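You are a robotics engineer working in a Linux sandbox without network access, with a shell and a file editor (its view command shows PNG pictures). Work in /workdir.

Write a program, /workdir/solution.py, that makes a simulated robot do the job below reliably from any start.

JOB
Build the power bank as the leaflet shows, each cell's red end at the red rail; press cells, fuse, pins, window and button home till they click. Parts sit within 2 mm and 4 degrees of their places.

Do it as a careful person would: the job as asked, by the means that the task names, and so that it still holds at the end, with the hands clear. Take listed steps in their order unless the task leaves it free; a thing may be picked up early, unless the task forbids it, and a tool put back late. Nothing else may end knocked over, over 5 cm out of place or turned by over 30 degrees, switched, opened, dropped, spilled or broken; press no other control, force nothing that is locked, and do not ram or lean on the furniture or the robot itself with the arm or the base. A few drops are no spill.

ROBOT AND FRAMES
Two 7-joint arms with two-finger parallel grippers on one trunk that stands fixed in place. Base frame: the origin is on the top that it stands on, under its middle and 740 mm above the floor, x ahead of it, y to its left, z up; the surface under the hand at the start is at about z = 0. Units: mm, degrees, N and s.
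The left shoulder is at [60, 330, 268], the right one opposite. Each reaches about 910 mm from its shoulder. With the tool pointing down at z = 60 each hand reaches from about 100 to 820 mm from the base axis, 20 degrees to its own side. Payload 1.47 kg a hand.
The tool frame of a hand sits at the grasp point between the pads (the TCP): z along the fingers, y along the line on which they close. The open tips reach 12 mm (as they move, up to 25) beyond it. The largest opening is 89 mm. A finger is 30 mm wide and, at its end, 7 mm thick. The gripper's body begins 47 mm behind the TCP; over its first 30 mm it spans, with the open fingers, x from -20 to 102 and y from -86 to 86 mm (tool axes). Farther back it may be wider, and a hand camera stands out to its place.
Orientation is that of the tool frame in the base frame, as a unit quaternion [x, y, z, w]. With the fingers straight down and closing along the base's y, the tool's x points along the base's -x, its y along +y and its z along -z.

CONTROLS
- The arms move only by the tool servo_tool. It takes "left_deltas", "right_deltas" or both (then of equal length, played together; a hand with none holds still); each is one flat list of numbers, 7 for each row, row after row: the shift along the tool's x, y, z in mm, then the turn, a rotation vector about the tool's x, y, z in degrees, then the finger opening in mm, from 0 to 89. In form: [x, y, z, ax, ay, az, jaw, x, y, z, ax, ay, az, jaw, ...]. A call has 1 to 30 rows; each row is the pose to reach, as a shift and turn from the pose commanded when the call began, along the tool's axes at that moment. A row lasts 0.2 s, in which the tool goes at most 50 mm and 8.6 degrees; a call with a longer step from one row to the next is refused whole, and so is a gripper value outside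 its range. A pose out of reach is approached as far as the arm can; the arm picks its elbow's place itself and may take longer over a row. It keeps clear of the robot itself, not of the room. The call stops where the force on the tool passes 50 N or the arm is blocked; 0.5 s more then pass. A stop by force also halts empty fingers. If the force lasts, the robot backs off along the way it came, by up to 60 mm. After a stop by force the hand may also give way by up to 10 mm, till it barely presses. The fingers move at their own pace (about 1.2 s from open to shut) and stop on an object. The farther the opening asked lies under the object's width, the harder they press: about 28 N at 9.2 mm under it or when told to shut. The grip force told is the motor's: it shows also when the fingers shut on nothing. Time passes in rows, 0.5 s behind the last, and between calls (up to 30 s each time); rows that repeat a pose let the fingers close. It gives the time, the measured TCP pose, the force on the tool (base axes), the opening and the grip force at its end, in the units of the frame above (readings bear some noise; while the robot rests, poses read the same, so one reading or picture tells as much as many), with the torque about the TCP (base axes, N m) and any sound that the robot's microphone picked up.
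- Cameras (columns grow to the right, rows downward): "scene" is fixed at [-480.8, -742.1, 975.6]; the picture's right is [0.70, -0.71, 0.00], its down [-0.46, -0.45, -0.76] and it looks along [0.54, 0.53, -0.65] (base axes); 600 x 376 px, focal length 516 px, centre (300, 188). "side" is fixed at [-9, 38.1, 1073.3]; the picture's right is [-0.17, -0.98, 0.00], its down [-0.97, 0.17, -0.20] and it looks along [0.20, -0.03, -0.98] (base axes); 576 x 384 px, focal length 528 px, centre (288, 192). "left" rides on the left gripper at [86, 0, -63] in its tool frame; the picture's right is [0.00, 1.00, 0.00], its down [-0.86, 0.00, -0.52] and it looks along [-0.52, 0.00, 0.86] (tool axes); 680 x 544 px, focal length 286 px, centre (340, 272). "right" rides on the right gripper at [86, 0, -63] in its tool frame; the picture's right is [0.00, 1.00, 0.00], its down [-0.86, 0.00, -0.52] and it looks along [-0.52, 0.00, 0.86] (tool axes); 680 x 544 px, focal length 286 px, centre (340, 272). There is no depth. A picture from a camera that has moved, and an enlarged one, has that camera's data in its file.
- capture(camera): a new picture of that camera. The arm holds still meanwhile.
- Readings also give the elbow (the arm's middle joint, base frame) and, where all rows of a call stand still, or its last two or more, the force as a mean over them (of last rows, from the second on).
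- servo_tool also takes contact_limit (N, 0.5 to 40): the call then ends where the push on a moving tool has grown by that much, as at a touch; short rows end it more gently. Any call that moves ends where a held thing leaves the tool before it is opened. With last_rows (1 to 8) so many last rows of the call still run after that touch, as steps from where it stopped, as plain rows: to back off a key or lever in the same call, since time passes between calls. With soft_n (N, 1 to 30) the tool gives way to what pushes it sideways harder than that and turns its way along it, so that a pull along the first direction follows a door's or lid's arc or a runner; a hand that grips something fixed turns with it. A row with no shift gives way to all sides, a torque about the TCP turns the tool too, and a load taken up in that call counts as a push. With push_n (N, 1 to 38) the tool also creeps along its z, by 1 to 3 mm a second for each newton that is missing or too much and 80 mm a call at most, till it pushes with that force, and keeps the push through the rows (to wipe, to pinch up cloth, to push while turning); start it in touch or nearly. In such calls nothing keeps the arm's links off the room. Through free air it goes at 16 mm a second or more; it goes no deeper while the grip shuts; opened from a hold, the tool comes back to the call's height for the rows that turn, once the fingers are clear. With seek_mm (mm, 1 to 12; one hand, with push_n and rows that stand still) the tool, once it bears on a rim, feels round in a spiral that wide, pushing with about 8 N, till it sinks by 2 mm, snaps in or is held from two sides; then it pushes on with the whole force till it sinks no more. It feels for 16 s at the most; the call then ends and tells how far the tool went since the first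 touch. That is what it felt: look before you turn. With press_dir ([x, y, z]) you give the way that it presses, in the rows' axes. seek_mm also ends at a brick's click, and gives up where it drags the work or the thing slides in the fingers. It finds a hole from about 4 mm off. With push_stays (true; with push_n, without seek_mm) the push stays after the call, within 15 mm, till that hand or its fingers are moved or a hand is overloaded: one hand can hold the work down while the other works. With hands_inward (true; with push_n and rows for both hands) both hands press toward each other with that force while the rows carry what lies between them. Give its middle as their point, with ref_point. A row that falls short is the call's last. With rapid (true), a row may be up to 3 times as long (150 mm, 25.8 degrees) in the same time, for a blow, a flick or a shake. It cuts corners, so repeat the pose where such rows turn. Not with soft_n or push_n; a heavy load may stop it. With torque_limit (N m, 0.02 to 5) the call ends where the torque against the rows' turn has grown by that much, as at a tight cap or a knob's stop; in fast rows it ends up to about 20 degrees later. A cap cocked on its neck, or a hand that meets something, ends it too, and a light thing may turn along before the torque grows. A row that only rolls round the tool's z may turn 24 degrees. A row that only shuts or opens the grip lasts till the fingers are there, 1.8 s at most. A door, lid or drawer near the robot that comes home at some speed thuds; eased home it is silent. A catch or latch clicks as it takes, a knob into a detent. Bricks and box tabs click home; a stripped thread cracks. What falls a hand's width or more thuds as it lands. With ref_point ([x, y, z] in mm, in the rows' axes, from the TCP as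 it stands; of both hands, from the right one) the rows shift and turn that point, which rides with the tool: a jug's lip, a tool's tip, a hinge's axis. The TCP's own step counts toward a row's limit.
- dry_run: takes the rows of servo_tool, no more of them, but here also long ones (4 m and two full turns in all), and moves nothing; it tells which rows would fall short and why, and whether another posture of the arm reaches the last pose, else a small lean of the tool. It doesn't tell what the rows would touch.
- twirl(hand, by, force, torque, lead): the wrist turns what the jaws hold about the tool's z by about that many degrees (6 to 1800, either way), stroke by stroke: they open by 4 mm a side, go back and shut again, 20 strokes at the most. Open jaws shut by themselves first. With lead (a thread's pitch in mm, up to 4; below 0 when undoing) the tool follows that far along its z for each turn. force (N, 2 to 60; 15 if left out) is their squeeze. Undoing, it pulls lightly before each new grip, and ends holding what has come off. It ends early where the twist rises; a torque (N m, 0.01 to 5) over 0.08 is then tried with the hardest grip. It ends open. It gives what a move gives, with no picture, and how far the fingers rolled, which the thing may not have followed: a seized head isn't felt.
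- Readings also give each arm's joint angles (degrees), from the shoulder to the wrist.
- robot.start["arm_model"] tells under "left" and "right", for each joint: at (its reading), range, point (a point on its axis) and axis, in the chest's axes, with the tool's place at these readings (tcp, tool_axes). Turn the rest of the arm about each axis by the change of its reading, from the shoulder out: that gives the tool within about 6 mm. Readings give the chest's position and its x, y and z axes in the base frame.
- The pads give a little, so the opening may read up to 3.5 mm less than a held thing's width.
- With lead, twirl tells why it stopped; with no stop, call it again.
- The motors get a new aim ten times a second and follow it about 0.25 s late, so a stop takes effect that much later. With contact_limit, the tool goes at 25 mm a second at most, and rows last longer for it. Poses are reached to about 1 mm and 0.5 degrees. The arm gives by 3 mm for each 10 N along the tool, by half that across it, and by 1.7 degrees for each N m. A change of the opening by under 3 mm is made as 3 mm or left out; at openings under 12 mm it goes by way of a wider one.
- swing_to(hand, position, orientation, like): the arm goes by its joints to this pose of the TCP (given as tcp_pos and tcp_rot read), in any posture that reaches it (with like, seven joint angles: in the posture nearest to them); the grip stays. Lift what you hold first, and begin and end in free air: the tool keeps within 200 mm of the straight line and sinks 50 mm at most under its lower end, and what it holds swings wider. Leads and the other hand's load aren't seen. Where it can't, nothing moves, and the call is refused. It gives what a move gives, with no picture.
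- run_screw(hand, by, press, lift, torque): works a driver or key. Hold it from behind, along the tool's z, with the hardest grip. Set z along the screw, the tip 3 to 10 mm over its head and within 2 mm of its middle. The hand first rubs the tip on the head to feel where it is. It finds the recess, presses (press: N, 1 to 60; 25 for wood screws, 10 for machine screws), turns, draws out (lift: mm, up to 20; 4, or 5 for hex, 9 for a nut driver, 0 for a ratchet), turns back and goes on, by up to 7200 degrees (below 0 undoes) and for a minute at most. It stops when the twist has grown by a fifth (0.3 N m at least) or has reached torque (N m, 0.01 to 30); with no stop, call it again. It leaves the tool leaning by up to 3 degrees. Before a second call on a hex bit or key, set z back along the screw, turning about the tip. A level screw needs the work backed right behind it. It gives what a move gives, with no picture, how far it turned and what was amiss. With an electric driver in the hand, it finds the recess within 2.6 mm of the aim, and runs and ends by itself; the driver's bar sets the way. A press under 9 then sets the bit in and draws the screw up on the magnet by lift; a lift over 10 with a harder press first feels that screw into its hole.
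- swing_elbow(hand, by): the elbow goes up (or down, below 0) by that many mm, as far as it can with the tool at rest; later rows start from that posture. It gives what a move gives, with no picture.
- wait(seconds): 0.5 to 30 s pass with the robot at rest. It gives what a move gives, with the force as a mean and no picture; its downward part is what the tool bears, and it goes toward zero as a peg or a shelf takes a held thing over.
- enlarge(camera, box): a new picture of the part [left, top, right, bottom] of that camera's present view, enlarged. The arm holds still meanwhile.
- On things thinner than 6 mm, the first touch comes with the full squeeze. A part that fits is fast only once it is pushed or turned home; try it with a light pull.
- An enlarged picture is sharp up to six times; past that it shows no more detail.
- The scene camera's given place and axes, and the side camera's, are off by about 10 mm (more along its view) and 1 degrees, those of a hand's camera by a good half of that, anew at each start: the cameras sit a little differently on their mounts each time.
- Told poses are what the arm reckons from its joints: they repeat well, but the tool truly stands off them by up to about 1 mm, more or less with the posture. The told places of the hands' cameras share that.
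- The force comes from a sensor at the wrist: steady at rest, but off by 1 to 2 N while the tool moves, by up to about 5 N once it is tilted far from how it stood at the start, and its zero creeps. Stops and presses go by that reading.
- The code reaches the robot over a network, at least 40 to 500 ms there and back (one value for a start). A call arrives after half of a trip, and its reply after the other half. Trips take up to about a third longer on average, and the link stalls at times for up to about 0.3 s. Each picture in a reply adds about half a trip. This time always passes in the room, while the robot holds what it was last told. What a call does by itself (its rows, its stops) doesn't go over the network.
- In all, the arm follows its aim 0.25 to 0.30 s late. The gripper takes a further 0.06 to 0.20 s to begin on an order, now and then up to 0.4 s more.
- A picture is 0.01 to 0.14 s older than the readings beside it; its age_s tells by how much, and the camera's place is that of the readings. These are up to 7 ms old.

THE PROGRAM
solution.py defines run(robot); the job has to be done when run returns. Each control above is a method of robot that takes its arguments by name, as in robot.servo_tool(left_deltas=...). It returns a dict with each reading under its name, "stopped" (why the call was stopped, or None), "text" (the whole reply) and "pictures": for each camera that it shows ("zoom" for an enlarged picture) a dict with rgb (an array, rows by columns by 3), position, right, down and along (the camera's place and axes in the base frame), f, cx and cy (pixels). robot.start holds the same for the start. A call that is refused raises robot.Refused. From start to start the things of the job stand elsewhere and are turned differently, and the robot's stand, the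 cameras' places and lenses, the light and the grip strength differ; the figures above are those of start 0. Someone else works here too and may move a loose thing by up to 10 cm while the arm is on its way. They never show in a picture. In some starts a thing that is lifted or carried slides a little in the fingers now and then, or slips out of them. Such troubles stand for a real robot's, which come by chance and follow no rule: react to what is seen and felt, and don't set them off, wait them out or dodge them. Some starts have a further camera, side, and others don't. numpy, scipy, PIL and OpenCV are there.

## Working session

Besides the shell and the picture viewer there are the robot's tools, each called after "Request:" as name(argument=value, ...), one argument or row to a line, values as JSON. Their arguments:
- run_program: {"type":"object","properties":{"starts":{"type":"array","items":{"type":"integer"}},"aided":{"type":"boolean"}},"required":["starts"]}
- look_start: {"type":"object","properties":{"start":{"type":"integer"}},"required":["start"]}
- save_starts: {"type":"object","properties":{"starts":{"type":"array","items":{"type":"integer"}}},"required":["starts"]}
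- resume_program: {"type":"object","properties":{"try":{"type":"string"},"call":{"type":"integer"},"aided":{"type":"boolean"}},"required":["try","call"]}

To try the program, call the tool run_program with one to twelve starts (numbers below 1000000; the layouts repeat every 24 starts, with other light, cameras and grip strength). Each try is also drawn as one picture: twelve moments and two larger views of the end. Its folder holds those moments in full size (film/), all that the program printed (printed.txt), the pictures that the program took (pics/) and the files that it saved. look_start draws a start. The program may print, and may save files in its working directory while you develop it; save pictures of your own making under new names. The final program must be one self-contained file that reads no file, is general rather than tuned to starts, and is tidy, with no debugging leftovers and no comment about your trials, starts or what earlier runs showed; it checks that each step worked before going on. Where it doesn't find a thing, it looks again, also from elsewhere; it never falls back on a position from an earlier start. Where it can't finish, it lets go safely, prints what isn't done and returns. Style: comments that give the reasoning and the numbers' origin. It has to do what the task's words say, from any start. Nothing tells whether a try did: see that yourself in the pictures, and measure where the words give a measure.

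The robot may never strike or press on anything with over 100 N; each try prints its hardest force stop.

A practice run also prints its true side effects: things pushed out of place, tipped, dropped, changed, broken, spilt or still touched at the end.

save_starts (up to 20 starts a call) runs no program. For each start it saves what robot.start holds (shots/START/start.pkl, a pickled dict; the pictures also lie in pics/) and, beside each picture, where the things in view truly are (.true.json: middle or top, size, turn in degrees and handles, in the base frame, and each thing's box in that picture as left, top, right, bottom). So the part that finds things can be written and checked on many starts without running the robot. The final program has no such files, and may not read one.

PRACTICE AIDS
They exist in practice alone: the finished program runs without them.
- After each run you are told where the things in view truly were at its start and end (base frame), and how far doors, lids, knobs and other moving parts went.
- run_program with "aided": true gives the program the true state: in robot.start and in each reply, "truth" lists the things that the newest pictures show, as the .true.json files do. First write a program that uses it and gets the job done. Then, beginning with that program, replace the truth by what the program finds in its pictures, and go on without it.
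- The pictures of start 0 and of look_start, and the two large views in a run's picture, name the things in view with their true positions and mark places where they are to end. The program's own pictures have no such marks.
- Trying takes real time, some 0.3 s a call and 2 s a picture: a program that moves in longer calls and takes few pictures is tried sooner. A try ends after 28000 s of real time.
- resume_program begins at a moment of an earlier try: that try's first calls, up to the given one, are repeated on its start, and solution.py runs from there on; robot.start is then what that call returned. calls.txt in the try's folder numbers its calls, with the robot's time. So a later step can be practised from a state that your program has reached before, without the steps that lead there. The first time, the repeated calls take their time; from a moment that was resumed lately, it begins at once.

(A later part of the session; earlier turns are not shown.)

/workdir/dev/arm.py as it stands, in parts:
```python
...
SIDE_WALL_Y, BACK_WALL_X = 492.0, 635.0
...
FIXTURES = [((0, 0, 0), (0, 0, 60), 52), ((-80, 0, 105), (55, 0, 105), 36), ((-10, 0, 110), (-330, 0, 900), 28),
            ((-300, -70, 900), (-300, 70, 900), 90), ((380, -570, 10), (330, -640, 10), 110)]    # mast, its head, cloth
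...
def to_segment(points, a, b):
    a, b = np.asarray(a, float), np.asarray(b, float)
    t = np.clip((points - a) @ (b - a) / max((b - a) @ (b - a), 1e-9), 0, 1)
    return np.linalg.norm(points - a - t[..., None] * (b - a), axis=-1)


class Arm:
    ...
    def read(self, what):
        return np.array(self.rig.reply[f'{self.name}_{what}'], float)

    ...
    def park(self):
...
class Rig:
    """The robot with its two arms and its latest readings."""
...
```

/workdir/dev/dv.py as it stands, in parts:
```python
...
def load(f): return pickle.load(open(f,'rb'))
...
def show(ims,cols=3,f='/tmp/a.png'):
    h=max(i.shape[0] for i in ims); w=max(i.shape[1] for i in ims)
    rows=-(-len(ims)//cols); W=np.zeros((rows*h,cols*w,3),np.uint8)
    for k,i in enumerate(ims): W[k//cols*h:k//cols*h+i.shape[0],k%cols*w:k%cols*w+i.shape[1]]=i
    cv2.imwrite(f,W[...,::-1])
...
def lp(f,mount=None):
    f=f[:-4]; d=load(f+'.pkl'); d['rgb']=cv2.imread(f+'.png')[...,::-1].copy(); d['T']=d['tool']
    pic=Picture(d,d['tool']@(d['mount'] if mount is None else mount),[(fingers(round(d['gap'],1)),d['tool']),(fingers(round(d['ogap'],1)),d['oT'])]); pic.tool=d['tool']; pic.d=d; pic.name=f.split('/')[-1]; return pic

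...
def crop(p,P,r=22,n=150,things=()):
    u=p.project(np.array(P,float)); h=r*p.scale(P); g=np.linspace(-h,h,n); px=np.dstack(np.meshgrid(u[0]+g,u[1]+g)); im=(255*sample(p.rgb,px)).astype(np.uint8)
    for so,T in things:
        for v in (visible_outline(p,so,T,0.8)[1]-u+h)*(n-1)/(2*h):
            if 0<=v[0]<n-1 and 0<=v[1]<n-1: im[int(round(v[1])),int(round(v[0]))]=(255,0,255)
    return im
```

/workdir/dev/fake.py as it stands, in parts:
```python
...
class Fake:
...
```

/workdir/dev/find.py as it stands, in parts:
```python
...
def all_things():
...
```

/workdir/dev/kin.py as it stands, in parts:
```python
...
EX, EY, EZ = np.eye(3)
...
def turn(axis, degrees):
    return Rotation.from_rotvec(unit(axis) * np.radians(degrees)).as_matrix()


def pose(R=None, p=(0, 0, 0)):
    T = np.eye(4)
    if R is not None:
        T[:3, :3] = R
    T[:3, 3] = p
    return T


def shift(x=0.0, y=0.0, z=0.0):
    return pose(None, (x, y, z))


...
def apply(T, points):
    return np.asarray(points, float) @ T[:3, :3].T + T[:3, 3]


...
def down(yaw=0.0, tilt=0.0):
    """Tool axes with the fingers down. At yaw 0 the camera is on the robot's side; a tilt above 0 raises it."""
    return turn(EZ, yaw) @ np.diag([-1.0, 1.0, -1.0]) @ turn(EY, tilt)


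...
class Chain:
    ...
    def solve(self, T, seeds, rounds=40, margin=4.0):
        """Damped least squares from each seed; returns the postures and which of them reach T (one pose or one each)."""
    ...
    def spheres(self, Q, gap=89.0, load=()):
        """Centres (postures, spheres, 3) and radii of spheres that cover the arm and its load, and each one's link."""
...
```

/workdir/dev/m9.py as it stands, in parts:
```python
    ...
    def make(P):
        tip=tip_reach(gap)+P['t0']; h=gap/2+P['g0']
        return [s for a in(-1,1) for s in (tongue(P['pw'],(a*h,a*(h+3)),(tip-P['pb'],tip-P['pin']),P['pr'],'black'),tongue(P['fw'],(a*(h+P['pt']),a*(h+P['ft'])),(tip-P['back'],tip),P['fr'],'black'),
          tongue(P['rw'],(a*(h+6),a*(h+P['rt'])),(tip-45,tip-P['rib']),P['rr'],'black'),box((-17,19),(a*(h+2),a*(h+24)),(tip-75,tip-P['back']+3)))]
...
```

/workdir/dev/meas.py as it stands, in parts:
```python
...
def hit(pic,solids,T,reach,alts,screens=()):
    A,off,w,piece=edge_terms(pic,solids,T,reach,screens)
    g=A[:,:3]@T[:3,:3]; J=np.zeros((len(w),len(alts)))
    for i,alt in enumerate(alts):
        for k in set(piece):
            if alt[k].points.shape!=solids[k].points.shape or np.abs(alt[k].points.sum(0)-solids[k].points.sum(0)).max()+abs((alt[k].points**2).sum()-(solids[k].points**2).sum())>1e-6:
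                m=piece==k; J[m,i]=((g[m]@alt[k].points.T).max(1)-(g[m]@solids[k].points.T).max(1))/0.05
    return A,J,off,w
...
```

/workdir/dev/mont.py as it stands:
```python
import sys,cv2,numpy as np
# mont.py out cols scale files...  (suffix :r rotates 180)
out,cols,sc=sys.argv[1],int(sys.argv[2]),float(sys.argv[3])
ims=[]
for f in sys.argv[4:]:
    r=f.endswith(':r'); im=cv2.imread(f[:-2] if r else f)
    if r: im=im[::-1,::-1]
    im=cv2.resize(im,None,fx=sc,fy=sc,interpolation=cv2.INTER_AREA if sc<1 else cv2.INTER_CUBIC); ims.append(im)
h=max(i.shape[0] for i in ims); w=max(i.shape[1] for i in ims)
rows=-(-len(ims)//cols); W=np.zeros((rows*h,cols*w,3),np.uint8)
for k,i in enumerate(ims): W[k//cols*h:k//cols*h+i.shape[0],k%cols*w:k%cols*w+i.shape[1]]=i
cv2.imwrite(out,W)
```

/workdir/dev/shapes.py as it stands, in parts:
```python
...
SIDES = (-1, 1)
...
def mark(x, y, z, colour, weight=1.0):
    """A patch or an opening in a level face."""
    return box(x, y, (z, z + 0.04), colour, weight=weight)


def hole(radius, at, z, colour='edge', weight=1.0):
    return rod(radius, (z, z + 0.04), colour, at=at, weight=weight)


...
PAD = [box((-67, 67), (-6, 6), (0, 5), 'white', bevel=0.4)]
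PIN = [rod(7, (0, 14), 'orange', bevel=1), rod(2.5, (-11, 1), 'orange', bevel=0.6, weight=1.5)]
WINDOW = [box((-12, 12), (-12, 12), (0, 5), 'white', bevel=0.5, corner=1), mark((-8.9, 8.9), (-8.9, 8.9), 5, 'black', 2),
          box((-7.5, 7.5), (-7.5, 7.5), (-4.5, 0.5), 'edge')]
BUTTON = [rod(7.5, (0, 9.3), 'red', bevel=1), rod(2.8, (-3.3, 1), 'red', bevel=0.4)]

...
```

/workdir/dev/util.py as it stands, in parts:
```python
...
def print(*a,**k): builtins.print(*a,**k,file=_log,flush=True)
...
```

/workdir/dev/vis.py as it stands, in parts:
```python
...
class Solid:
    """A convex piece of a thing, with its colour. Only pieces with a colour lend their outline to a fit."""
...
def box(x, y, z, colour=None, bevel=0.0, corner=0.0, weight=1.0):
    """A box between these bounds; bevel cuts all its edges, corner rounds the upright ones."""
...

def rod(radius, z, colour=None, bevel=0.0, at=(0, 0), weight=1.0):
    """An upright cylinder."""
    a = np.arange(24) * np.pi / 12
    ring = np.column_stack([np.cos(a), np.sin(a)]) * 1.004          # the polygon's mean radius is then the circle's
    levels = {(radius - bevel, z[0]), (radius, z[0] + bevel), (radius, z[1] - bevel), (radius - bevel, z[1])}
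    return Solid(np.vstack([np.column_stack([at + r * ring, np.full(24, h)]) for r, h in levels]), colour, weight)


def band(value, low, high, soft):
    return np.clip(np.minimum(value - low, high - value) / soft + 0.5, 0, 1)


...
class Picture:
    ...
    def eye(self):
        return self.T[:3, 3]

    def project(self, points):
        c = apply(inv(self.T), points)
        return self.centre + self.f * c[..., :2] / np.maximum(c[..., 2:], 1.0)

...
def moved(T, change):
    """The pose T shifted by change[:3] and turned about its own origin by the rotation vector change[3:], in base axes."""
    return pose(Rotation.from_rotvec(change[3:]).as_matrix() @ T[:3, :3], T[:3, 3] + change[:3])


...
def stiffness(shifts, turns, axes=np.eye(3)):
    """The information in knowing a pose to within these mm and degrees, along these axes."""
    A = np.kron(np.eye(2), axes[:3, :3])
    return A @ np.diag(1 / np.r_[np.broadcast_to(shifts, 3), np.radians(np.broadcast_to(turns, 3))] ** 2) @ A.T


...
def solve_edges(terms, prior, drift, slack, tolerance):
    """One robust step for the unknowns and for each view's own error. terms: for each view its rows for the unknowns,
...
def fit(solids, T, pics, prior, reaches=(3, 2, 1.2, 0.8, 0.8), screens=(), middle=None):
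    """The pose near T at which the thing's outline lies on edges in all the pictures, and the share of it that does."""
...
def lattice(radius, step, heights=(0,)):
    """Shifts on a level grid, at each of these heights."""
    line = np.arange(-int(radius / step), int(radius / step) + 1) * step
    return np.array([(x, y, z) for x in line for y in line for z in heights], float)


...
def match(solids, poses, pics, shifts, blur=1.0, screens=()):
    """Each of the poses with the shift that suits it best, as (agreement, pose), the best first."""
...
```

Request:
run_program(
  starts=[6,17,18,19],
)

```text
start 6: the program ran to its end; ended at 267 s after 139 calls; force stops 0; side effects: none; picture: runs/019_start6/film.png
truly, at the start (base frame, mm): power bank case middle [179.0, -65.0, 13.0], turned 91.0 degrees; socket board middle [234.0, 407.0, 8.0], turned -142.0 degrees; torch module middle [384.0, 318.0, 9.0], turned -103.0 degrees; cell pad middle [228.0, -312.0, 14.0], turned -90.0 degrees; cell pad middle [183.0, -312.0, 14.0], turned -90.0 degrees; power bank lid middle [310.0, -312.0, 18.0], turned -90.0 degrees; flat fuse middle [266.0, 157.0, 7.0], turned -73.0 degrees; round cell middle [313.0, 275.0, 14.0], turned -90.0 degrees; round cell middle [308.0, 381.0, 9.0], turned -38.0 degrees; round cell middle [313.0, 203.0, 14.0], turned -90.0 degrees; round cell middle [313.0, 167.0, 14.0], turned -90.0 degrees; round cell middle [401.0, 144.0, 9.0], turned -171.0 degrees; round cell middle [313.0, 95.0, 14.0], turned -90.0 degrees; corner pin middle [203.0, 204.0, 11.0], turned 20.0 degrees; corner pin middle [160.0, 229.0, 11.0], turned -42.0 degrees; corner pin middle [186.0, 140.0, 18.0], turned -90.0 degrees
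truly, at the end (base frame, mm): power bank case middle [179.0, -65.0, 13.0], turned 91.0 degrees; socket board middle [234.0, 407.0, 8.0], turned -142.0 degrees; torch module middle [384.0, 318.0, 9.0], turned -103.0 degrees; cell pad middle [228.0, -312.0, 14.0], turned -90.0 degrees; cell pad middle [183.0, -312.0, 14.0], turned -90.0 degrees; power bank lid middle [310.0, -312.0, 18.0], turned -90.0 degrees; flat fuse middle [266.0, 157.0, 7.0], turned -73.0 degrees; round cell middle [313.0, 275.0, 14.0], turned -90.0 degrees; round cell middle [308.0, 381.0, 9.0], turned -38.0 degrees; round cell middle [313.0, 203.0, 14.0], turned -90.0 degrees; round cell middle [313.0, 167.0, 14.0], turned -90.0 degrees; round cell middle [401.0, 144.0, 9.0], turned -171.0 degrees; round cell middle [313.0, 95.0, 14.0], turned -90.0 degrees; corner pin middle [203.0, 204.0, 11.0], turned 20.0 degrees; corner pin middle [160.0, 229.0, 11.0], turned -42.0 degrees; corner pin middle [186.0, 140.0, 18.0], turned -90.0 degrees

start 17: the program ran to its end; ended at 244 s after 125 calls; force stops 0; side effects: none; picture: runs/019_start17/film.png
truly, at the start (base frame, mm): power bank case middle [197.0, -112.0, 13.0], turned -15.0 degrees; socket board middle [176.0, 391.0, 8.0], turned 124.0 degrees; torch module middle [350.0, 325.0, 8.0], turned -8.0 degrees; cell pad middle [228.0, -312.0, 14.0], turned -90.0 degrees; cell pad middle [183.0, -312.0, 14.0], turned -90.0 degrees; power bank lid middle [310.0, -312.0, 18.0], turned -90.0 degrees; flat fuse middle [215.0, 73.0, 9.0], turned -89.0 degrees; round cell middle [303.0, 270.0, 14.0], turned -88.0 degrees; round cell middle [304.0, 234.0, 14.0], turned 92.0 degrees; round cell middle [305.0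, 198.0, 14.0], turned -88.0 degrees; round cell middle [213.0, 182.0, 13.0], turned 168.0 degrees; round cell middle [307.0, 126.0, 14.0], turned 92.0 degrees; round cell middle [305.0, 69.0, 13.0], turned 95.0 degrees; corner pin middle [284.0, 319.0, 7.0], turned -124.0 degrees; corner pin middle [220.0, 261.0, 11.0], turned 2.0 degrees; corner pin middle [320.0, 400.0, 7.0], turned 78.0 degrees
truly, at the end (base frame, mm): power bank case middle [197.0, -112.0, 13.0], turned -15.0 degrees; socket board middle [176.0, 391.0, 8.0], turned 124.0 degrees; torch module middle [350.0, 325.0, 8.0], turned -8.0 degrees; cell pad middle [228.0, -312.0, 14.0], turned -90.0 degrees; cell pad middle [183.0, -312.0, 14.0], turned -90.0 degrees; power bank lid middle [310.0, -312.0, 18.0], turned -90.0 degrees; flat fuse middle [215.0, 73.0, 9.0], turned -89.0 degrees; round cell middle [303.0, 270.0, 14.0], turned -88.0 degrees; round cell middle [304.0, 234.0, 14.0], turned 92.0 degrees; round cell middle [305.0, 198.0, 14.0], turned -88.0 degrees; round cell middle [213.0, 182.0, 13.0], turned 168.0 degrees; round cell middle [307.0, 126.0, 14.0], turned 92.0 degrees; round cell middle [305.0, 69.0, 13.0], turned 95.0 degrees; corner pin middle [284.0, 319.0, 7.0], turned -124.0 degrees; corner pin middle [220.0, 261.0, 11.0], turned 2.0 degrees; corner pin middle [320.0, 400.0, 7.0], turned 78.0 degrees

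start 18: the program ran to its end; ended at 255 s after 146 calls; force stops 0; side effects: none; picture: runs/019_start18/film.png
truly, at the start (base frame, mm): power bank case middle [170.0, -85.0, 13.0], turned -7.0 degrees; socket board middle [236.0, 256.0, 12.0], turned -44.0 degrees; torch module middle [187.0, 347.0, 8.0], turned 105.0 degrees; cell pad middle [228.0, -312.0, 14.0], turned -90.0 degrees; cell pad middle [183.0, -312.0, 14.0], turned -90.0 degrees; power bank lid middle [310.0, -312.0, 18.0], turned -90.0 degrees; flat fuse middle [214.0, 135.0, 7.0], turned -101.0 degrees; round cell middle [313.0, 275.0, 14.0], turned -90.0 degrees; round cell middle [323.0, 344.0, 9.0], turned -34.0 degrees; round cell middle [313.0, 203.0, 14.0], turned -90.0 degrees; round cell middle [313.0, 167.0, 14.0], turned -90.0 degrees; round cell middle [313.0, 131.0, 14.0], turned 90.0 degrees; round cell middle [313.0, 95.0, 14.0], turned -90.0 degrees; corner pin middle [127.0, 169.0, 7.0], turned 50.0 degrees; corner pin middle [255.0, 347.0, 7.0], turned 105.0 degrees; corner pin middle [212.0, 275.0, 11.0], turned 91.0 degrees
truly, at the end (base frame, mm): power bank case middle [170.0, -85.0, 13.0], turned -7.0 degrees; socket board middle [236.0, 256.0, 12.0], turned -44.0 degrees; torch module middle [187.0, 347.0, 8.0], turned 105.0 degrees; cell pad middle [228.0, -312.0, 14.0], turned -90.0 degrees; cell pad middle [183.0, -312.0, 14.0], turned -90.0 degrees; power bank lid middle [310.0, -312.0, 18.0], turned -90.0 degrees; flat fuse middle [214.0, 135.0, 7.0], turned -101.0 degrees; round cell middle [313.0, 275.0, 14.0], turned -90.0 degrees; round cell middle [323.0, 344.0, 9.0], turned -34.0 degrees; round cell middle [313.0, 203.0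, 14.0], turned -90.0 degrees; round cell middle [313.0, 167.0, 14.0], turned -90.0 degrees; round cell middle [313.0, 131.0, 14.0], turned 90.0 degrees; round cell middle [313.0, 95.0, 14.0], turned -90.0 degrees; corner pin middle [127.0, 169.0, 7.0], turned 50.0 degrees; corner pin middle [255.0, 347.0, 7.0], turned 105.0 degrees; corner pin middle [212.0, 275.0, 11.0], turned 91.0 degrees

start 19: the program ran to its end; ended at 248 s after 134 calls; force stops 0; side effects: none; picture: runs/019_start19/film.png
truly, at the start (base frame, mm): power bank case middle [213.0, -70.0, 13.0], turned -90.0 degrees; socket board middle [219.0, 223.0, 12.0], turned 80.0 degrees; torch module middle [164.0, 373.0, 8.0], turned -36.0 degrees; cell pad middle [228.0, -312.0, 14.0], turned -90.0 degrees; cell pad middle [183.0, -312.0, 14.0], turned -90.0 degrees; power bank lid middle [310.0, -312.0, 18.0], turned -90.0 degrees; flat fuse middle [213.0, 138.0, 7.0], turned 3.0 degrees; round cell middle [313.0, 275.0, 14.0], turned -90.0 degrees; round cell middle [313.0, 239.0, 14.0], turned 90.0 degrees; round cell middle [313.0, 203.0, 14.0], turned -90.0 degrees; round cell middle [313.0, 167.0, 14.0], turned -90.0 degrees; round cell middle [313.0, 131.0, 14.0], turned 90.0 degrees; round cell middle [353.0, 12.0, 9.0], turned -99.0 degrees; corner pin middle [283.0, 302.0, 11.0], turned -112.0 degrees; corner pin middle [159.0, 177.0, 11.0], turned -19.0 degrees; corner pin middle [140.0, 248.0, 10.0], turned -164.0 degrees
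truly, at the end (base frame, mm): power bank case middle [213.0, -70.0, 13.0], turned -90.0 degrees; socket board middle [219.0, 223.0, 12.0], turned 80.0 degrees; torch module middle [164.0, 373.0, 8.0], turned -36.0 degrees; cell pad middle [228.0, -312.0, 14.0], turned -90.0 degrees; cell pad middle [183.0, -312.0, 14.0], turned -90.0 degrees; power bank lid middle [310.0, -312.0, 18.0], turned -90.0 degrees; flat fuse middle [213.0, 138.0, 7.0], turned 3.0 degrees; round cell middle [313.0, 275.0, 14.0], turned -90.0 degrees; round cell middle [313.0, 239.0, 14.0], turned 90.0 degrees; round cell middle [313.0, 203.0, 14.0], turned -90.0 degrees; round cell middle [313.0, 167.0, 14.0], turned -90.0 degrees; round cell middle [313.0, 131.0, 14.0], turned 90.0 degrees; round cell middle [353.0, 12.0, 9.0], turned -99.0 degrees; corner pin middle [283.0, 302.0, 11.0], turned -112.0 degrees; corner pin middle [159.0, 177.0, 11.0], turned -19.0 degrees; corner pin middle [140.0, 248.0, 10.0], turned -164.0 degrees
```

```bash
cd /workdir/dev; cat > /tmp/r.py <<'E'
import sys; sys.path.insert(0,'/workdir/dev')
from fake import *
F=Fake(1); rig=Rig(F); L,R=rig.arms; R.park(); L.park(); L.jaw=R.jaw=30
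rng=np.random.default_rng(0)
def terms(a,Q):
    C,r,link=a.chain.spheres(Q,30); out={}
    out['wall']=(SIDE_WALL_Y-C[...,1]-r)[:,link>0].min(1)
    i,j=np.nonzero((link[:,None]-link>=3)&(link!=5)|(link[:,None]>=7)&(link==5)); d=np.linalg.norm(C[:,i]-C[:,j],axis=2)-r[i]-r[j]; out['self']=d.min(1); out['pair']=link[i[d.argmin(1)]]*10+link[j[d.argmin(1)]]
    D,s,their=a.other.chain.spheres(a.other.q,30); ap=np.linalg.norm(C[:,:,None]-D[0],axis=3)-r[:,None]-s
    out['col']=ap[:,:,their==0].min((1,2)); out['other']=ap.min((1,2)); out['olink']=their[ap.min(1).argmin(1)]
    out['fix']=(np.minimum.reduce([to_segment(C,a_,b)-rr for a_,b,rr in FIXTURES])-r)[:,link>0].min(1)
    return out
for a in (L,R):
  for x,y in ((260,300),(220,340),(180,375),(160,340),(140,374),(194,423),(252,407),(133,225)):
    T=pose(down(0),(x,y,24)); Q,ok=a.chain.solve(T,rng.uniform(a.chain.low,a.chain.high,(600,7)),rounds=60,margin=2); Q=Q[ok]
    if not len(Q): print(a.name,x,y,'no IK'); continue
    t=terms(a,Q); m=np.minimum.reduce([t['wall'],t['self'],t['col'],t['fix']]); k=m.argmax()
    print(a.name,x,y,len(Q),Q[k].round(),{n:int(v[k]) for n,v in t.items()})
E
export OMP_NUM_THREADS=1 OPENBLAS_NUM_THREADS=1; time python3 /tmp/r.py; python3 mont.py /tmp/a.png 2 1.5 ../runs/019_start19/film/{00,05}*.png; ls ../runs/019_start19/film
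```

```text
left 260 300 319 [  40.    5.  -34.  153. -173.  -23.   -0.] {'wall': 49, 'self': 42, 'pair': 70, 'col': 481, 'other': 380, 'olink': 1, 'fix': 183}
left 220 340 122 [-133.    3.  133.  161.  173.  -21.    6.] {'wall': 13, 'self': 0, 'pair': 70, 'col': 533, 'other': 447, 'olink': 1, 'fix': 285}
left 180 375 113 [ 138.    8. -163.  168. -173.  -20.  -31.] {'wall': 1, 'self': -18, 'pair': 70, 'col': 556, 'other': 458, 'olink': 1, 'fix': 280}
left 160 340 109 [ 13. -14. -13. 173. 171. -20.   9.] {'wall': 11, 'self': -55, 'pair': 70, 'col': 460, 'other': 363, 'olink': 1, 'fix': 176}
left 140 374 120 [  88.   25. -142.  179. -144.  -26.  -90.] {'wall': -1, 'self': -30, 'pair': 70, 'col': 496, 'other': 398, 'olink': 1, 'fix': 214}
left 194 423 142 [ -91.   -3.   54.  161. -173.  -21.  -44.] {'wall': -34, 'self': 4, 'pair': 61, 'col': 556, 'other': 458, 'olink': 1, 'fix': 287}
left 252 407 310 [ 129.   29. -133.  179.   46.   30.  130.] {'wall': 23, 'self': 11, 'pair': 50, 'col': 512, 'other': 403, 'olink': 1, 'fix': 184}
left 133 225 139 [ 140.   51. -108.  179. -109.  -51.  -39.] {'wall': 35, 'self': 23, 'pair': 70, 'col': 414, 'other': 314, 'olink': 1, 'fix': 96}
right 260 300 194 [-141. -111.  -58.   71. -122.  110.  -82.] {'wall': 131, 'self': 67, 'pair': 75, 'col': 42, 'other': 20, 'olink': 7, 'fix': 94}
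right 220 340 200 [-135.  -91.  -88.   57.  -91.   91.  -78.] {'wall': 91, 'self': 67, 'pair': 75, 'col': 0, 'other': 0, 'olink': 0, 'fix': 123}
right 180 375 228 [-100.  -89.    9.    3.  171.   94. -100.] {'wall': 55, 'self': 67, 'pair': 75, 'col': -18, 'other': -18, 'olink': 0, 'fix': 35}
right 160 340 189 [ 47.  95.  99.  62. -98.  95. -71.] {'wall': 90, 'self': 67, 'pair': 75, 'col': -55, 'other': -55, 'olink': 0, 'fix': 98}
right 140 374 204 [  63.  103.  124.   46. -124.  104.  -79.] {'wall': 56, 'self': 67, 'pair': 75, 'col': -30, 'other': -30, 'olink': 0, 'fix': 0}
right 194 423 no IK
right 252 407 no IK
right 133 225 354 [-138.  -46. -133.  104.  -43.   50.  -70.] {'wall': 206, 'self': 67, 'pair': 75, 'col': 23, 'other': -58, 'olink': 1, 'fix': 145}
00_0s.png
01_18s.png
02_39s.png
03_52s.png
04_64s.png
05_79s.png
06_129s.png
07_145s.png
08_166s.png
09_190s.png
10_226s.png
11_248s.png
real	0m4.939s
user	0m4.754s
sys	0m0.150s
```

View /tmp/a.png

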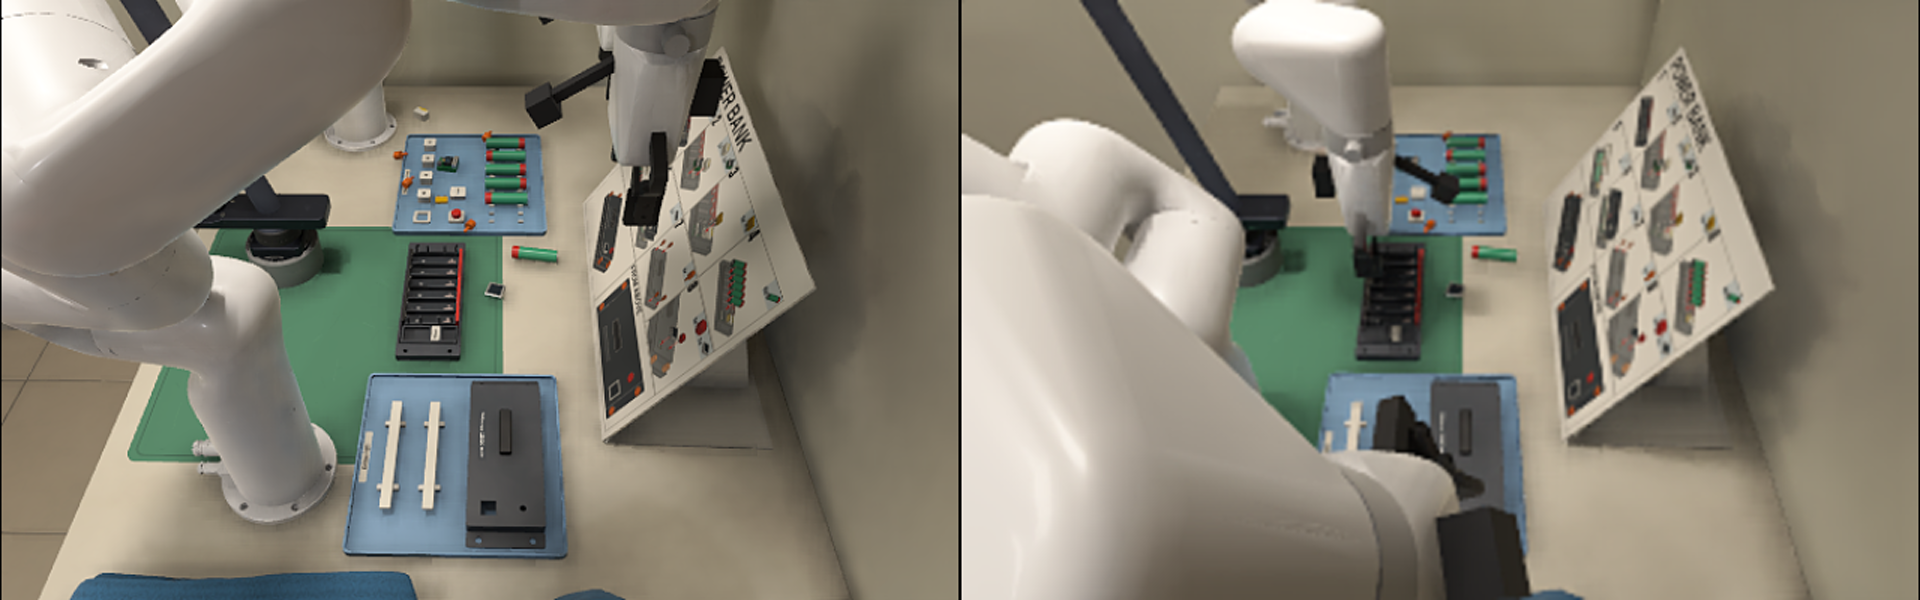

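```bash
cd /workdir/dev; cat > /tmp/r.py <<'E'
import sys; sys.path.insert(0,'/workdir/dev')
from fake import *
F=Fake(1); rig=Rig(F); L,R=rig.arms; R.park(); L.park(); L.jaw=R.jaw=30
rng=np.random.default_rng(0)
def terms(a,Q):
    C,r,link=a.chain.spheres(Q,30); out={}
    out['wall']=(SIDE_WALL_Y-C[...,1]-r)[:,link>0].min(1)
    i,j=np.nonzero((link[:,None]-link>=3)&(link!=5)|(link[:,None]>=7)&(link==5)); d=np.linalg.norm(C[:,i]-C[:,j],axis=2)-r[i]-r[j]; out['self']=d.min(1); out['pair']=link[i[d.argmin(1)]]*10+link[j[d.argmin(1)]]
    D,s,their=a.other.chain.spheres(a.other.q,30); ap=np.linalg.norm(C[:,:,None]-D[0,their==0],axis=3)-r[:,None]-s[their==0]
    out['col']=ap.min((1,2)); out['table']=(C[...,2]-r-35)[:,(link>0)&(link<7)].min(1)
    out['fix']=(np.minimum.reduce([to_segment(C,a_,b)-rr for a_,b,rr in FIXTURES])-r)[:,link>0].min(1)
    return out
a=rig.arms[int(sys.argv[1])]
for x,y in ((260,340),(220,340),(180,375),(160,340),(140,374),(171,393),(194,423),(252,407),(133,225),(130,257),(150,297)):
  line=f'{a.name[0]} {x} {y} '
  for lean,way in ((0,0),(15,-45),(30,-45),(30,0),(45,-45),(30,-90),(60,-45)):
    Ts=np.array([pose(turn(turn(EZ,way)@EY,lean)@down(yaw),(x,y,24)) for yaw in range(0,360,45)]); k=np.repeat(np.arange(8),60)
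    Q,ok=a.chain.solve(Ts[k],rng.uniform(a.chain.low,a.chain.high,(len(k),7)),rounds=45,margin=5); Q=Q[ok]; k=k[ok]
    if not len(Q): line+='| no IK     '; continue
    t=terms(a,Q); m=np.minimum.reduce([t['wall'],t['self'],t['col'],t['fix'],t['table']]); b=m.argmax(); pos=Q[:,5]>0
    why=min(('wall','self','col','fix','table'),key=lambda n:t[n][b])
    line+=f"| {len(set(k[m>5]))}/{len(set(k[(m>5)&pos]))} {m[b]:3.0f}{why[0]}{t['pair'][b] if why=='self' else '  '} "
  print(line)
E
export OMP_NUM_THREADS=1 OPENBLAS_NUM_THREADS=1; echo "lean,way: (0,0),(15,-45),(30,-45),(30,0),(45,-45),(30,-90),(60,-45)"; python3 /tmp/r.py 0 > /tmp/o0 & python3 /tmp/r.py 1 > /tmp/o1; wait; cat /tmp/o0 /tmp/o1
```

```text
lean,way: (0,0),(15,-45),(30,-45),(30,0),(45,-45),(30,-90),(60,-45)
l 260 340 | 8/0  44w   | 8/8  67s75 | 8/8  67s75 | 8/8  67s75 | 8/8  52t   | 8/8  67s75 | 8/8  21t   
l 220 340 | 7/0  41w   | 8/0  67s75 | 8/8  67s75 | 8/8  67s75 | 8/8  52t   | 7/0  61s70 | 8/8  21t   
l 180 375 | 3/0   8w   | 6/0  38s70 | 7/5  51s80 | 8/8  50s80 | 7/7  52t   | 6/0  26s70 | 8/8  21t   
l 160 340 | 0/0   1s70 | 3/0  13s70 | 6/2  28s80 | 7/7  28s80 | 7/7  26s80 | 0/0   2s70 | 8/8  21t   
l 140 374 | 0/0 -13s70 | 0/0  -2s70 | 2/0  15s70 | 4/2  17s80 | 2/2  18s80 | 0/0 -13s70 | 5/5  20s80 
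l 171 393 | 0/0  -5w   | 5/0  28w   | 6/0  40s70 | 7/5  39s80 | 7/7  47s80 | 5/0  14s70 | 8/8  21t   
l 194 423 | 0/0 -37w   | 5/0  27w   | 7/5  48w   | 4/4  19w   | 7/7  45w   | 4/0  36w   | 8/8  21t   
l 252 407 | 0/0  -7s50 | 7/7  45s50 | 7/7  64w   | 5/5  35w   | 8/8  52t   | 8/0  52w   | 8/8  21t   
l 133 225 | 6/0  25s70 | 7/0  48s80 | 8/8  53s80 | 7/7  53s70 | 8/8  52s80 | 8/8  49f   | 8/8  21t   
l 130 257 | 0/0   4s70 | 5/0  19s80 | 7/7  30s80 | 6/3  30s80 | 8/8  28s80 | 6/0  31s80 | 8/8  21t   
l 150 297 | 0/0 -10s70 | 2/0  14s70 | 6/6  20s80 | 6/5  19s80 | 8/8  21s80 | 2/0  20s70 | 8/8  21t   
r 260 340 | 8/8  68s75 | 8/8  68s75 | 8/8  68s75 | no IK     | 8/8  52t   | 8/8  68s75 | 8/8  21t   
r 220 340 | 7/7  60c   | 8/8  68s75 | 8/8  68s75 | no IK     | 8/8  52t   | 7/7  61c   | 8/8  21t   
r 180 375 | 5/5  21c   | 6/6  38c   | 7/7  51c   | no IK     | 7/7  52t   | 6/6  26c   | 8/8  21t   
r 160 340 | 0/0   1c   | 3/3  13c   | 6/6  28c   | 7/7  28c   | 7/7  26c   | 0/0   2c   | 8/8  21t   
r 140 374 | 0/0 -13c   | 0/0  -2c   | 2/2  15c   | no IK     | 2/2  18c   | 0/0 -13c   | 5/5  20c   
r 171 393 | no IK     | 5/5  29c   | 6/6  40c   | no IK     | 7/7  47c   | 5/5  14c   | 8/8  21t   
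r 194 423 | no IK     | no IK     | 7/7  48w   | no IK     | 7/7  45w   | 5/5  40c   | 8/8  21t   
r 252 407 | no IK     | no IK     | 7/7  64w   | no IK     | 8/8  52t   | 8/8  64w   | 8/8  21t   
r 133 225 | 6/6  25c   | 7/7  48c   | 8/8  53c   | 7/7  53c   | 8/8  52c   | 8/8  55c   | 8/8  21t   
r 130 257 | 0/0   4c   | 5/5  19c   | 7/7  30c   | 6/6  30c   | 8/8  28c   | 6/6  31c   | 8/8  21t   
r 150 297 | 0/0 -10c   | 2/2  14c   | 6/6  20c   | 6/6  19c   | 8/8  21c   | 2/2  20c   | 8/8  21t   
```

```bash
cd /workdir/dev; cat > /tmp/v.py <<'E'
import sys; sys.path.insert(0,'/workdir/dev')
from dv import *
from find import *
S={t.name:t for t in all_things()}; ims=[]
for n,name in ((6,'button'),(6,'torch'),(17,'button'),(17,'window'),(18,'window'),(18,'button'),(19,'window'),(17,'fuse')):
    F=load(f'/workdir/runs/019_start{n}/found.pkl'); t=S[name]; T=[T for k,T in F if k==name][0]
    pics=[lp(f) for f in sorted(glob.glob(f'/workdir/runs/019_start{n}/p*{name}.png'))]
    print(n,name,len(pics),apply(T,t.middle))
    ims+=[crop(p,apply(T,t.middle),t.radius+5,240) for p in (pics*5)[:5]] or [np.zeros((240,240,3),np.uint8)]*5
show(ims,5)
E
python3 /tmp/v.py
```

```text
6 button 5 [229.98  67.29  12.04]
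6 torch 5 [384.15 316.96   9.22]
17 button 5 [221.91 113.63   9.91]
17 window 5 [280.46  11.79   2.58]
18 window 5 [186.66  93.95  11.14]
18 button 5 [234.6   72.93  14.63]
19 window 5 [298.1  -56.64   4.78]
17 fuse 5 [214.    73.63   8.02]
```

View /tmp/a.png

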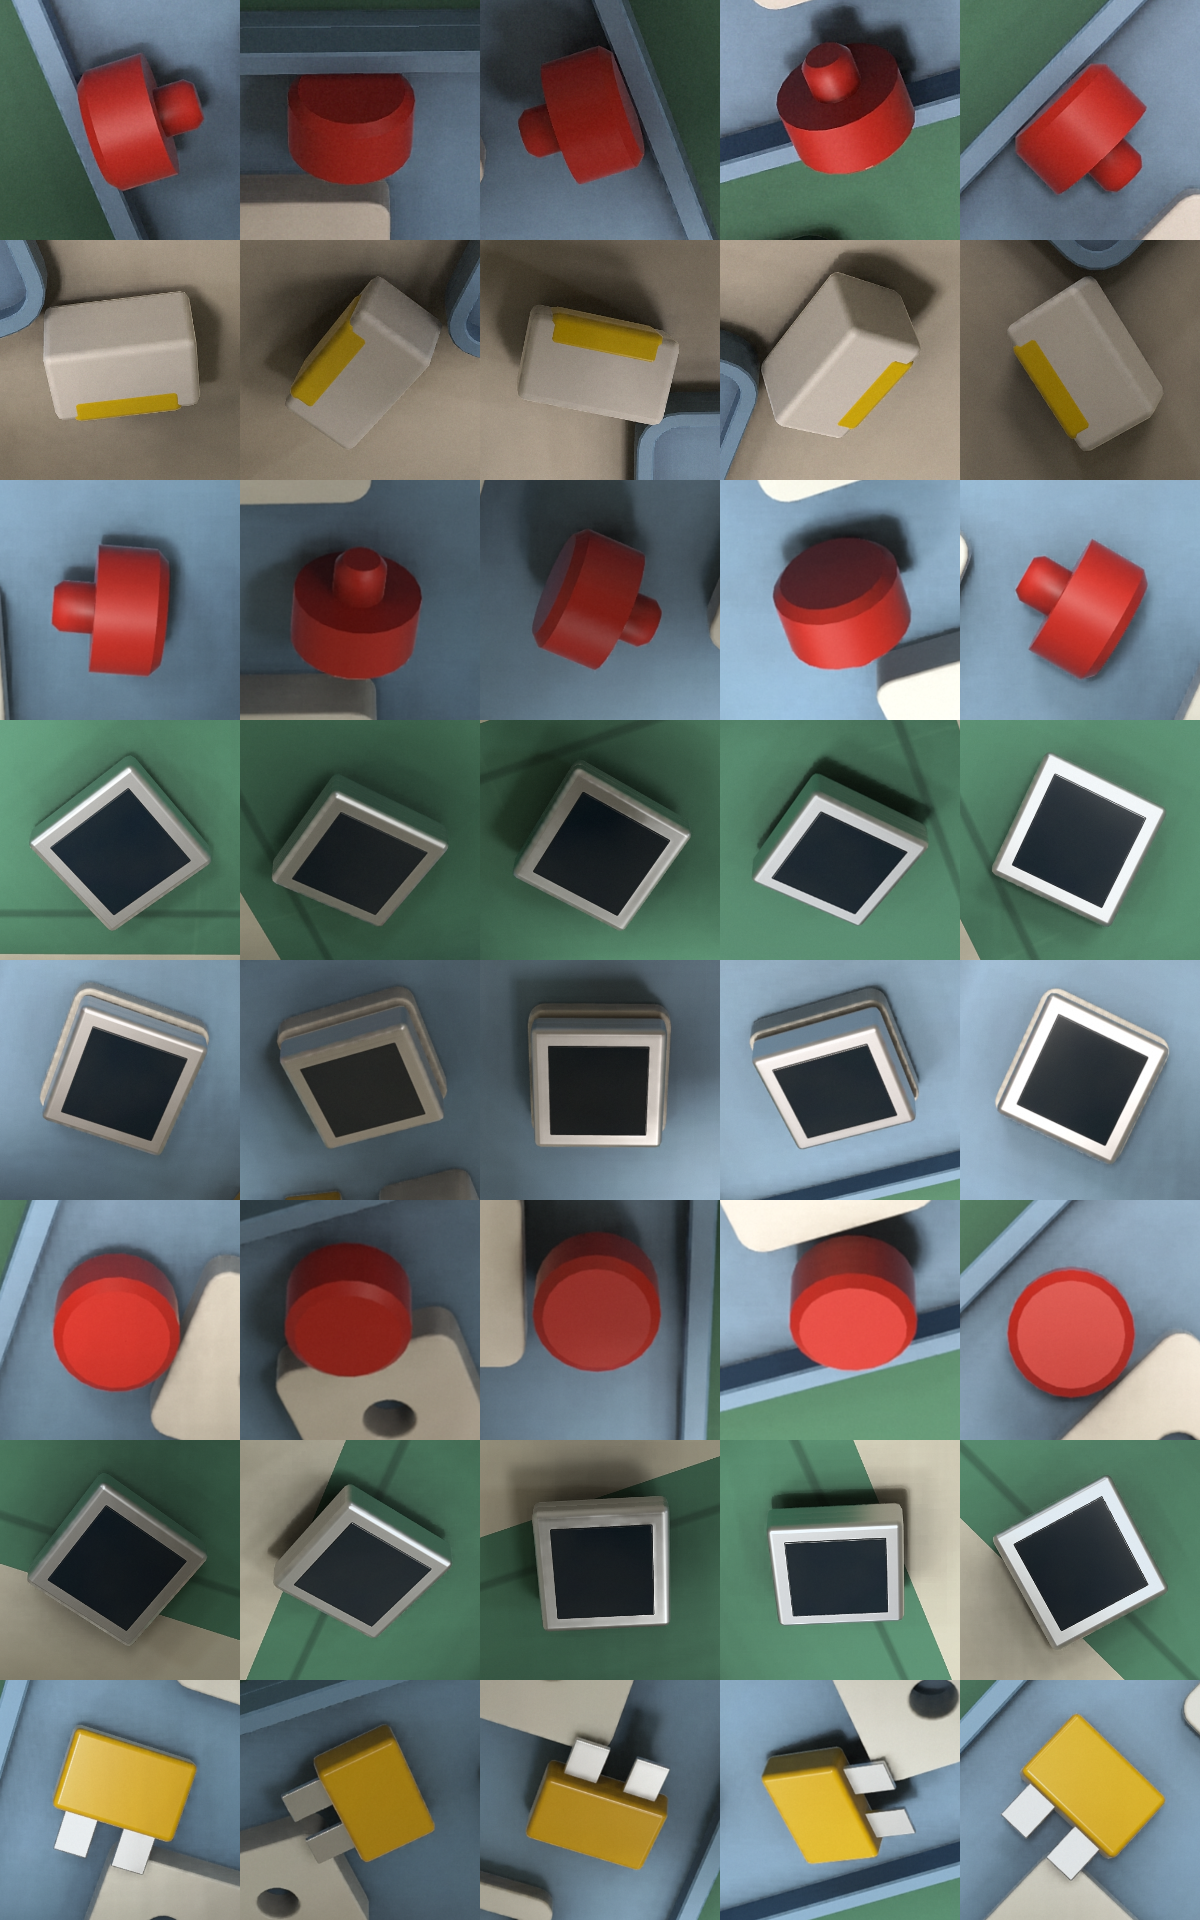

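```bash
cd /workdir/dev; python3 - <<'E'
s=open('vis.py').read()
a=s.index("def rod("); b=s.index("def band(")
s=s[:a]+'''def rod(radius, z, colour=None, bevels=(0, 0), at=(0, 0), weight=1.0):
    """An upright cylinder, with these bevels at its foot and its top."""
    a = np.arange(24) * np.pi / 12
    ring = np.column_stack([np.cos(a), np.sin(a)]) * 1.004          # the polygon's mean radius is then the circle's
    levels = {(radius - bevels[0], z[0]), (radius, z[0] + bevels[0]), (radius, z[1] - bevels[1]), (radius - bevels[1], z[1])}
    return Solid(np.vstack([np.column_stack([at + r * ring, np.full(24, h)]) for r, h in levels]), colour, weight)


'''+s[b:]
open('vis.py','w').write(s)
s=open('shapes.py').read()
s=s.replace("PIN = [rod(7, (0, 14), 'orange', bevel=1), rod(2.5, (-11, 1), 'orange', bevel=0.6, weight=1.5)]","PIN = [rod(7, (0, 14), 'orange', (0, 1)), rod(2.5, (-11, 1), 'orange', (0.9, 0), weight=1.5)]")
s=s.replace("BUTTON = [rod(7.5, (0, 9.3), 'red', bevel=1), rod(2.8, (-3.3, 1), 'red', bevel=0.4)]","BUTTON = [rod(7.5, (0, 8), 'red', (0, 1)), rod(2.8, (-5, 1), 'red', (0.9, 0), weight=1.5), hole(6.5, (0, 0), 8)]")
open('shapes.py','w').write(s)
E
cat > m_parts.py <<'E'
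from meas import *
from find import *
S={t.name:t for t in all_things()}
def inst(name):
    t=S[name]; out=[]
    for d in sorted(glob.glob('/workdir/runs/01[89]_*')):
        pics=[lp(f) for f in sorted(glob.glob(f'{d}/p*{name}.png'))]
        if len(pics)<3: continue
        Ts=[T for k,T in load(d+'/found.pkl') if k==name and T is not None]
        T=min(Ts,key=lambda T:np.linalg.norm(pics[0].project(apply(T,t.middle))-pics[0].size/2))
        c=apply(T,t.middle); C=[T]
        if name=='button': C+=[pose(turn(EZ,y)@turn(EY,a),c)@shift(*-t.middle) for a in(0,90,120) for y in range(0,360 if a else 1,30)]
        C=[T for _,T in match(t.solids,C,pics,lattice(4,1,range(-4,5)))[:3]]
        T,sh=max([fit(t.solids,T,pics,stiffness(5,20)) for T in C],key=lambda f:f[1]); out.append([T,pics,d[-7:],sh])
    return out
def go(name,make,P):
    I=inst(name); P0=dict(P); names=list(P); n=len(names); sl=[np.zeros((len(i[1]),6)) for i in I]
    for reach in (1.5,1,.7,.5,.4,.4):
        so=make(P); alts=[make({**P,k:P[k]+.05}) for k in names]; N=n+6*len(I); terms=[]
        for j,(T,pics,*_) in enumerate(I):
            for p,d in zip(pics,sl[j]):
                A,J,off,w=hit(p,so,moved(T,d),reach,alts); F=np.zeros((len(w),N)); F[:,:n]=J; F[:,n+6*j:n+6*j+6]=A; terms.append((F,A,off,w))
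        prior=np.eye(N)*.05; prior[:n,:n]=np.eye(n); drift=np.zeros(N); drift[:n]=[P[k]-P0[k] for k in names]
        for j in range(len(I)): prior[n+6*j+3:n+6*j+6,n+6*j+3:n+6*j+6]=np.eye(3)*10
        step,own=solve_edges(terms,prior,drift,np.vstack(sl),reach/2); k=0
        for i,kk in enumerate(names): P[kk]+=step[i]
        for j,i in enumerate(I): i[0]=moved(i[0],step[n+6*j:][:6]); sl[j]=sl[j]+own[k:k+len(sl[j])]; k+=len(sl[j])
    print(name,{k:round(float(v),2) for k,v in P.items()})
    for T,pics,d,sh in I: print('  ',d,round(sh,2),T[:3,3],'tilt %.0f'%np.degrees(np.arccos(T[2,2])),'low %.1f'%min(apply(T,s.points)[:,2].min() for s in so))
go('pin',lambda P:[rod(P['r'],(0,P['h']),'orange',(0,P['b'])),rod(P['s'],(-P['l'],1),'orange',(P['c'],0))],dict(r=7,h=14,b=1,s=2.5,l=11,c=.9))
go('button',lambda P:[rod(P['r'],(0,P['h']),'red',(0,P['b'])),rod(P['s'],(-P['l'],1),'red',(P['c'],0)),hole(P['r']-P['b'],(0,0),P['h'])],dict(r=7.5,h=8,b=1,s=2.8,l=5,c=.9))
go('cell',lambda P:[rod(P['r'],(-P['l'],P['m']),'green',(P['b'],0)),rod(P['r'],(P['m'],P['l']),'red',(0,P['b']))],dict(r=9,l=32.5,m=22.5,b=.5))
go('window',lambda P:[box((-P['a'],P['a']),(-P['a'],P['a']),(5-P['h'],5),'edge',bevel=P['b']),mark((-P['g'],P['g']),(-P['g'],P['g']),5+P['t'],'black',2)],dict(a=12,h=5,b=.6,g=8.9,t=.1))
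go('torch',lambda P:[box((-P['a'],P['a']),(-P['c'],P['c']),(0,P['h']),'white',bevel=P['b']),box((-P['x'],P['x']),(P['y0'],P['y1']),(P['z0'],P['z1']),'yellow',bevel=.3)],dict(a=13,c=8,h=15,b=.8,x=9.5,y0=4.5,y1=8.2,z0=12,z1=15.2))
go('fuse',lambda P:[box((-P['a'],P['a']),(-P['t'],P['t']),(0,P['h']),'yellow',bevel=P['b'])]+[box((P['x0']*a,P['x1']*a),(-P['y'],P['y']),(-P['l'],.5),'edge') for a in SIDES],dict(a=9.5,t=2.5,h=12.2,b=.5,x0=2.15,x1=7.1,y=.4,l=6.4))
go('board',lambda P:[box((-P['a'],P['a']),(-P['c'],P['c']),(0,P['h']),'pcb',bevel=.3),box((-P['dx'],P['dx']),(P['d0'],P['d1']),(8,P['dz']),'black',bevel=.2),box((P['k0'],P['k1']),(P['k2'],P['k3']),(8,P['kz']),'grey',bevel=.7)]+[box((P['s0']*a,P['s1']*a),(P['s2'],P['s3']),(8,P['sz']),'metal',bevel=.15) for a in SIDES],dict(a=13,c=16,h=8,dx=9,d0=-6.5,d1=6,dz=14,k0=-12.5,k1=-4.5,k2=7.7,k3=15.7,kz=15,s0=.7,s1=12.2,s2=-16,s3=-8,sz=14))
E
export OMP_NUM_THREADS=1 OPENBLAS_NUM_THREADS=1; time python3 m_parts.py
```

```text
pin {'r': 6.79, 'h': 13.06, 'b': 1.34, 's': 2.5, 'l': 12.0, 'c': 0.96}
   start13 0.75 [262.46 159.88  10.7 ] tilt 90 low 3.9
   start18 0.75 [279.08  32.73   7.12] tilt 90 low 0.3
   start19 0.8 [257.37  66.99  11.32] tilt 93 low 4.0
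   _start6 0.44 [201.45 208.15   5.07] tilt 7 low -7.0
button {'r': 7.39, 'h': 7.77, 'b': 0.1, 's': 2.95, 'l': 5.02, 'c': 1.16}
   start13 0.79 [164.36  81.35   8.72] tilt 4 low 3.7
   start17 0.93 [222.14 111.09  11.65] tilt 90 low 4.2
   start18 0.81 [236.3   73.29   8.6 ] tilt 3 low 3.6
   start19 0.8 [238.23  95.31   9.99] tilt 3 low 5.0
   _start6 0.83 [231.03  71.65  11.22] tilt 89 low 3.8
cell {'r': 9.02, 'l': 32.17, 'm': 22.19, 'b': 0.74}
   start13 0.75 [313.01  94.99  13.97] tilt 90 low 4.9
   start17 0.78 [307.12 125.77  14.42] tilt 90 low 5.2
   start18 0.78 [313.2  166.11  14.5 ] tilt 90 low 5.4
   start19 0.79 [313.07 167.15  14.25] tilt 90 low 5.2
   _start6 0.77 [312.76 167.24  14.26] tilt 90 low 5.1
window {'a': 11.9, 'h': 6.34, 'b': 0.69, 'g': 8.91, 't': 0.22}
   start13 0.79 [300.32 -12.52   4.32] tilt 0 low 3.0
   start17 0.85 [280.43  11.75   4.21] tilt 0 low 2.8
   start18 0.8 [186.02  94.2    9.71] tilt 0 low 8.3
   start19 0.86 [297.94 -56.79   4.52] tilt 1 low 3.0
   _start6 0.79 [185.9   94.86   9.62] tilt 1 low 8.1
torch {'a': 12.97, 'c': 7.79, 'h': 15.13, 'b': 1.14, 'x': 9.44, 'y0': 4.5, 'y1': 8.14, 'z0': 13.73, 'z1': 14.66}
   start17 0.65 [349.59 324.73   0.06] tilt 1 low -0.2
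   _start6 0.64 [381.53 318.25   2.27] tilt 16 low 0.4
fuse {'a': 9.36, 't': 2.63, 'h': 12.16, 'b': 0.56, 'x0': 2.1, 'x1': 7.1, 'y': 0.24, 'l': 6.34}
   start13 0.91 [212.99 157.49   6.84] tilt 90 low 4.1
   start17 0.91 [217.18  73.48   9.84] tilt 105 low 4.2
   start18 0.93 [217.29 134.07   7.52] tilt 90 low 4.8
   start19 0.97 [212.81 140.96   6.96] tilt 91 low 4.1
   _start6 0.98 [268.4  157.97   6.79] tilt 90 low 4.1
board {'a': 12.96, 'c': 15.93, 'h': 8.51, 'dx': 8.92, 'd0': -8.11, 'd1': 5.97, 'dz': 14.71, 'k0': -11.93, 'k1': -4.06, 'k2': 8.03, 'k3': 15.69, 'kz': 14.81, 's0': 0.75, 's1': 12.22, 's2': -15.83, 's3': -8.09, 'sz': 14.66}
   start13 0.67 [311.85 278.96   4.34] tilt 0 low 4.3
   start18 0.65 [236.96 255.04   4.63] tilt 0 low 4.6
   start19 0.72 [219.2  223.11   4.7 ] tilt 0 low 4.6
real	0m12.384s
user	0m12.228s
sys	0m0.364s
```

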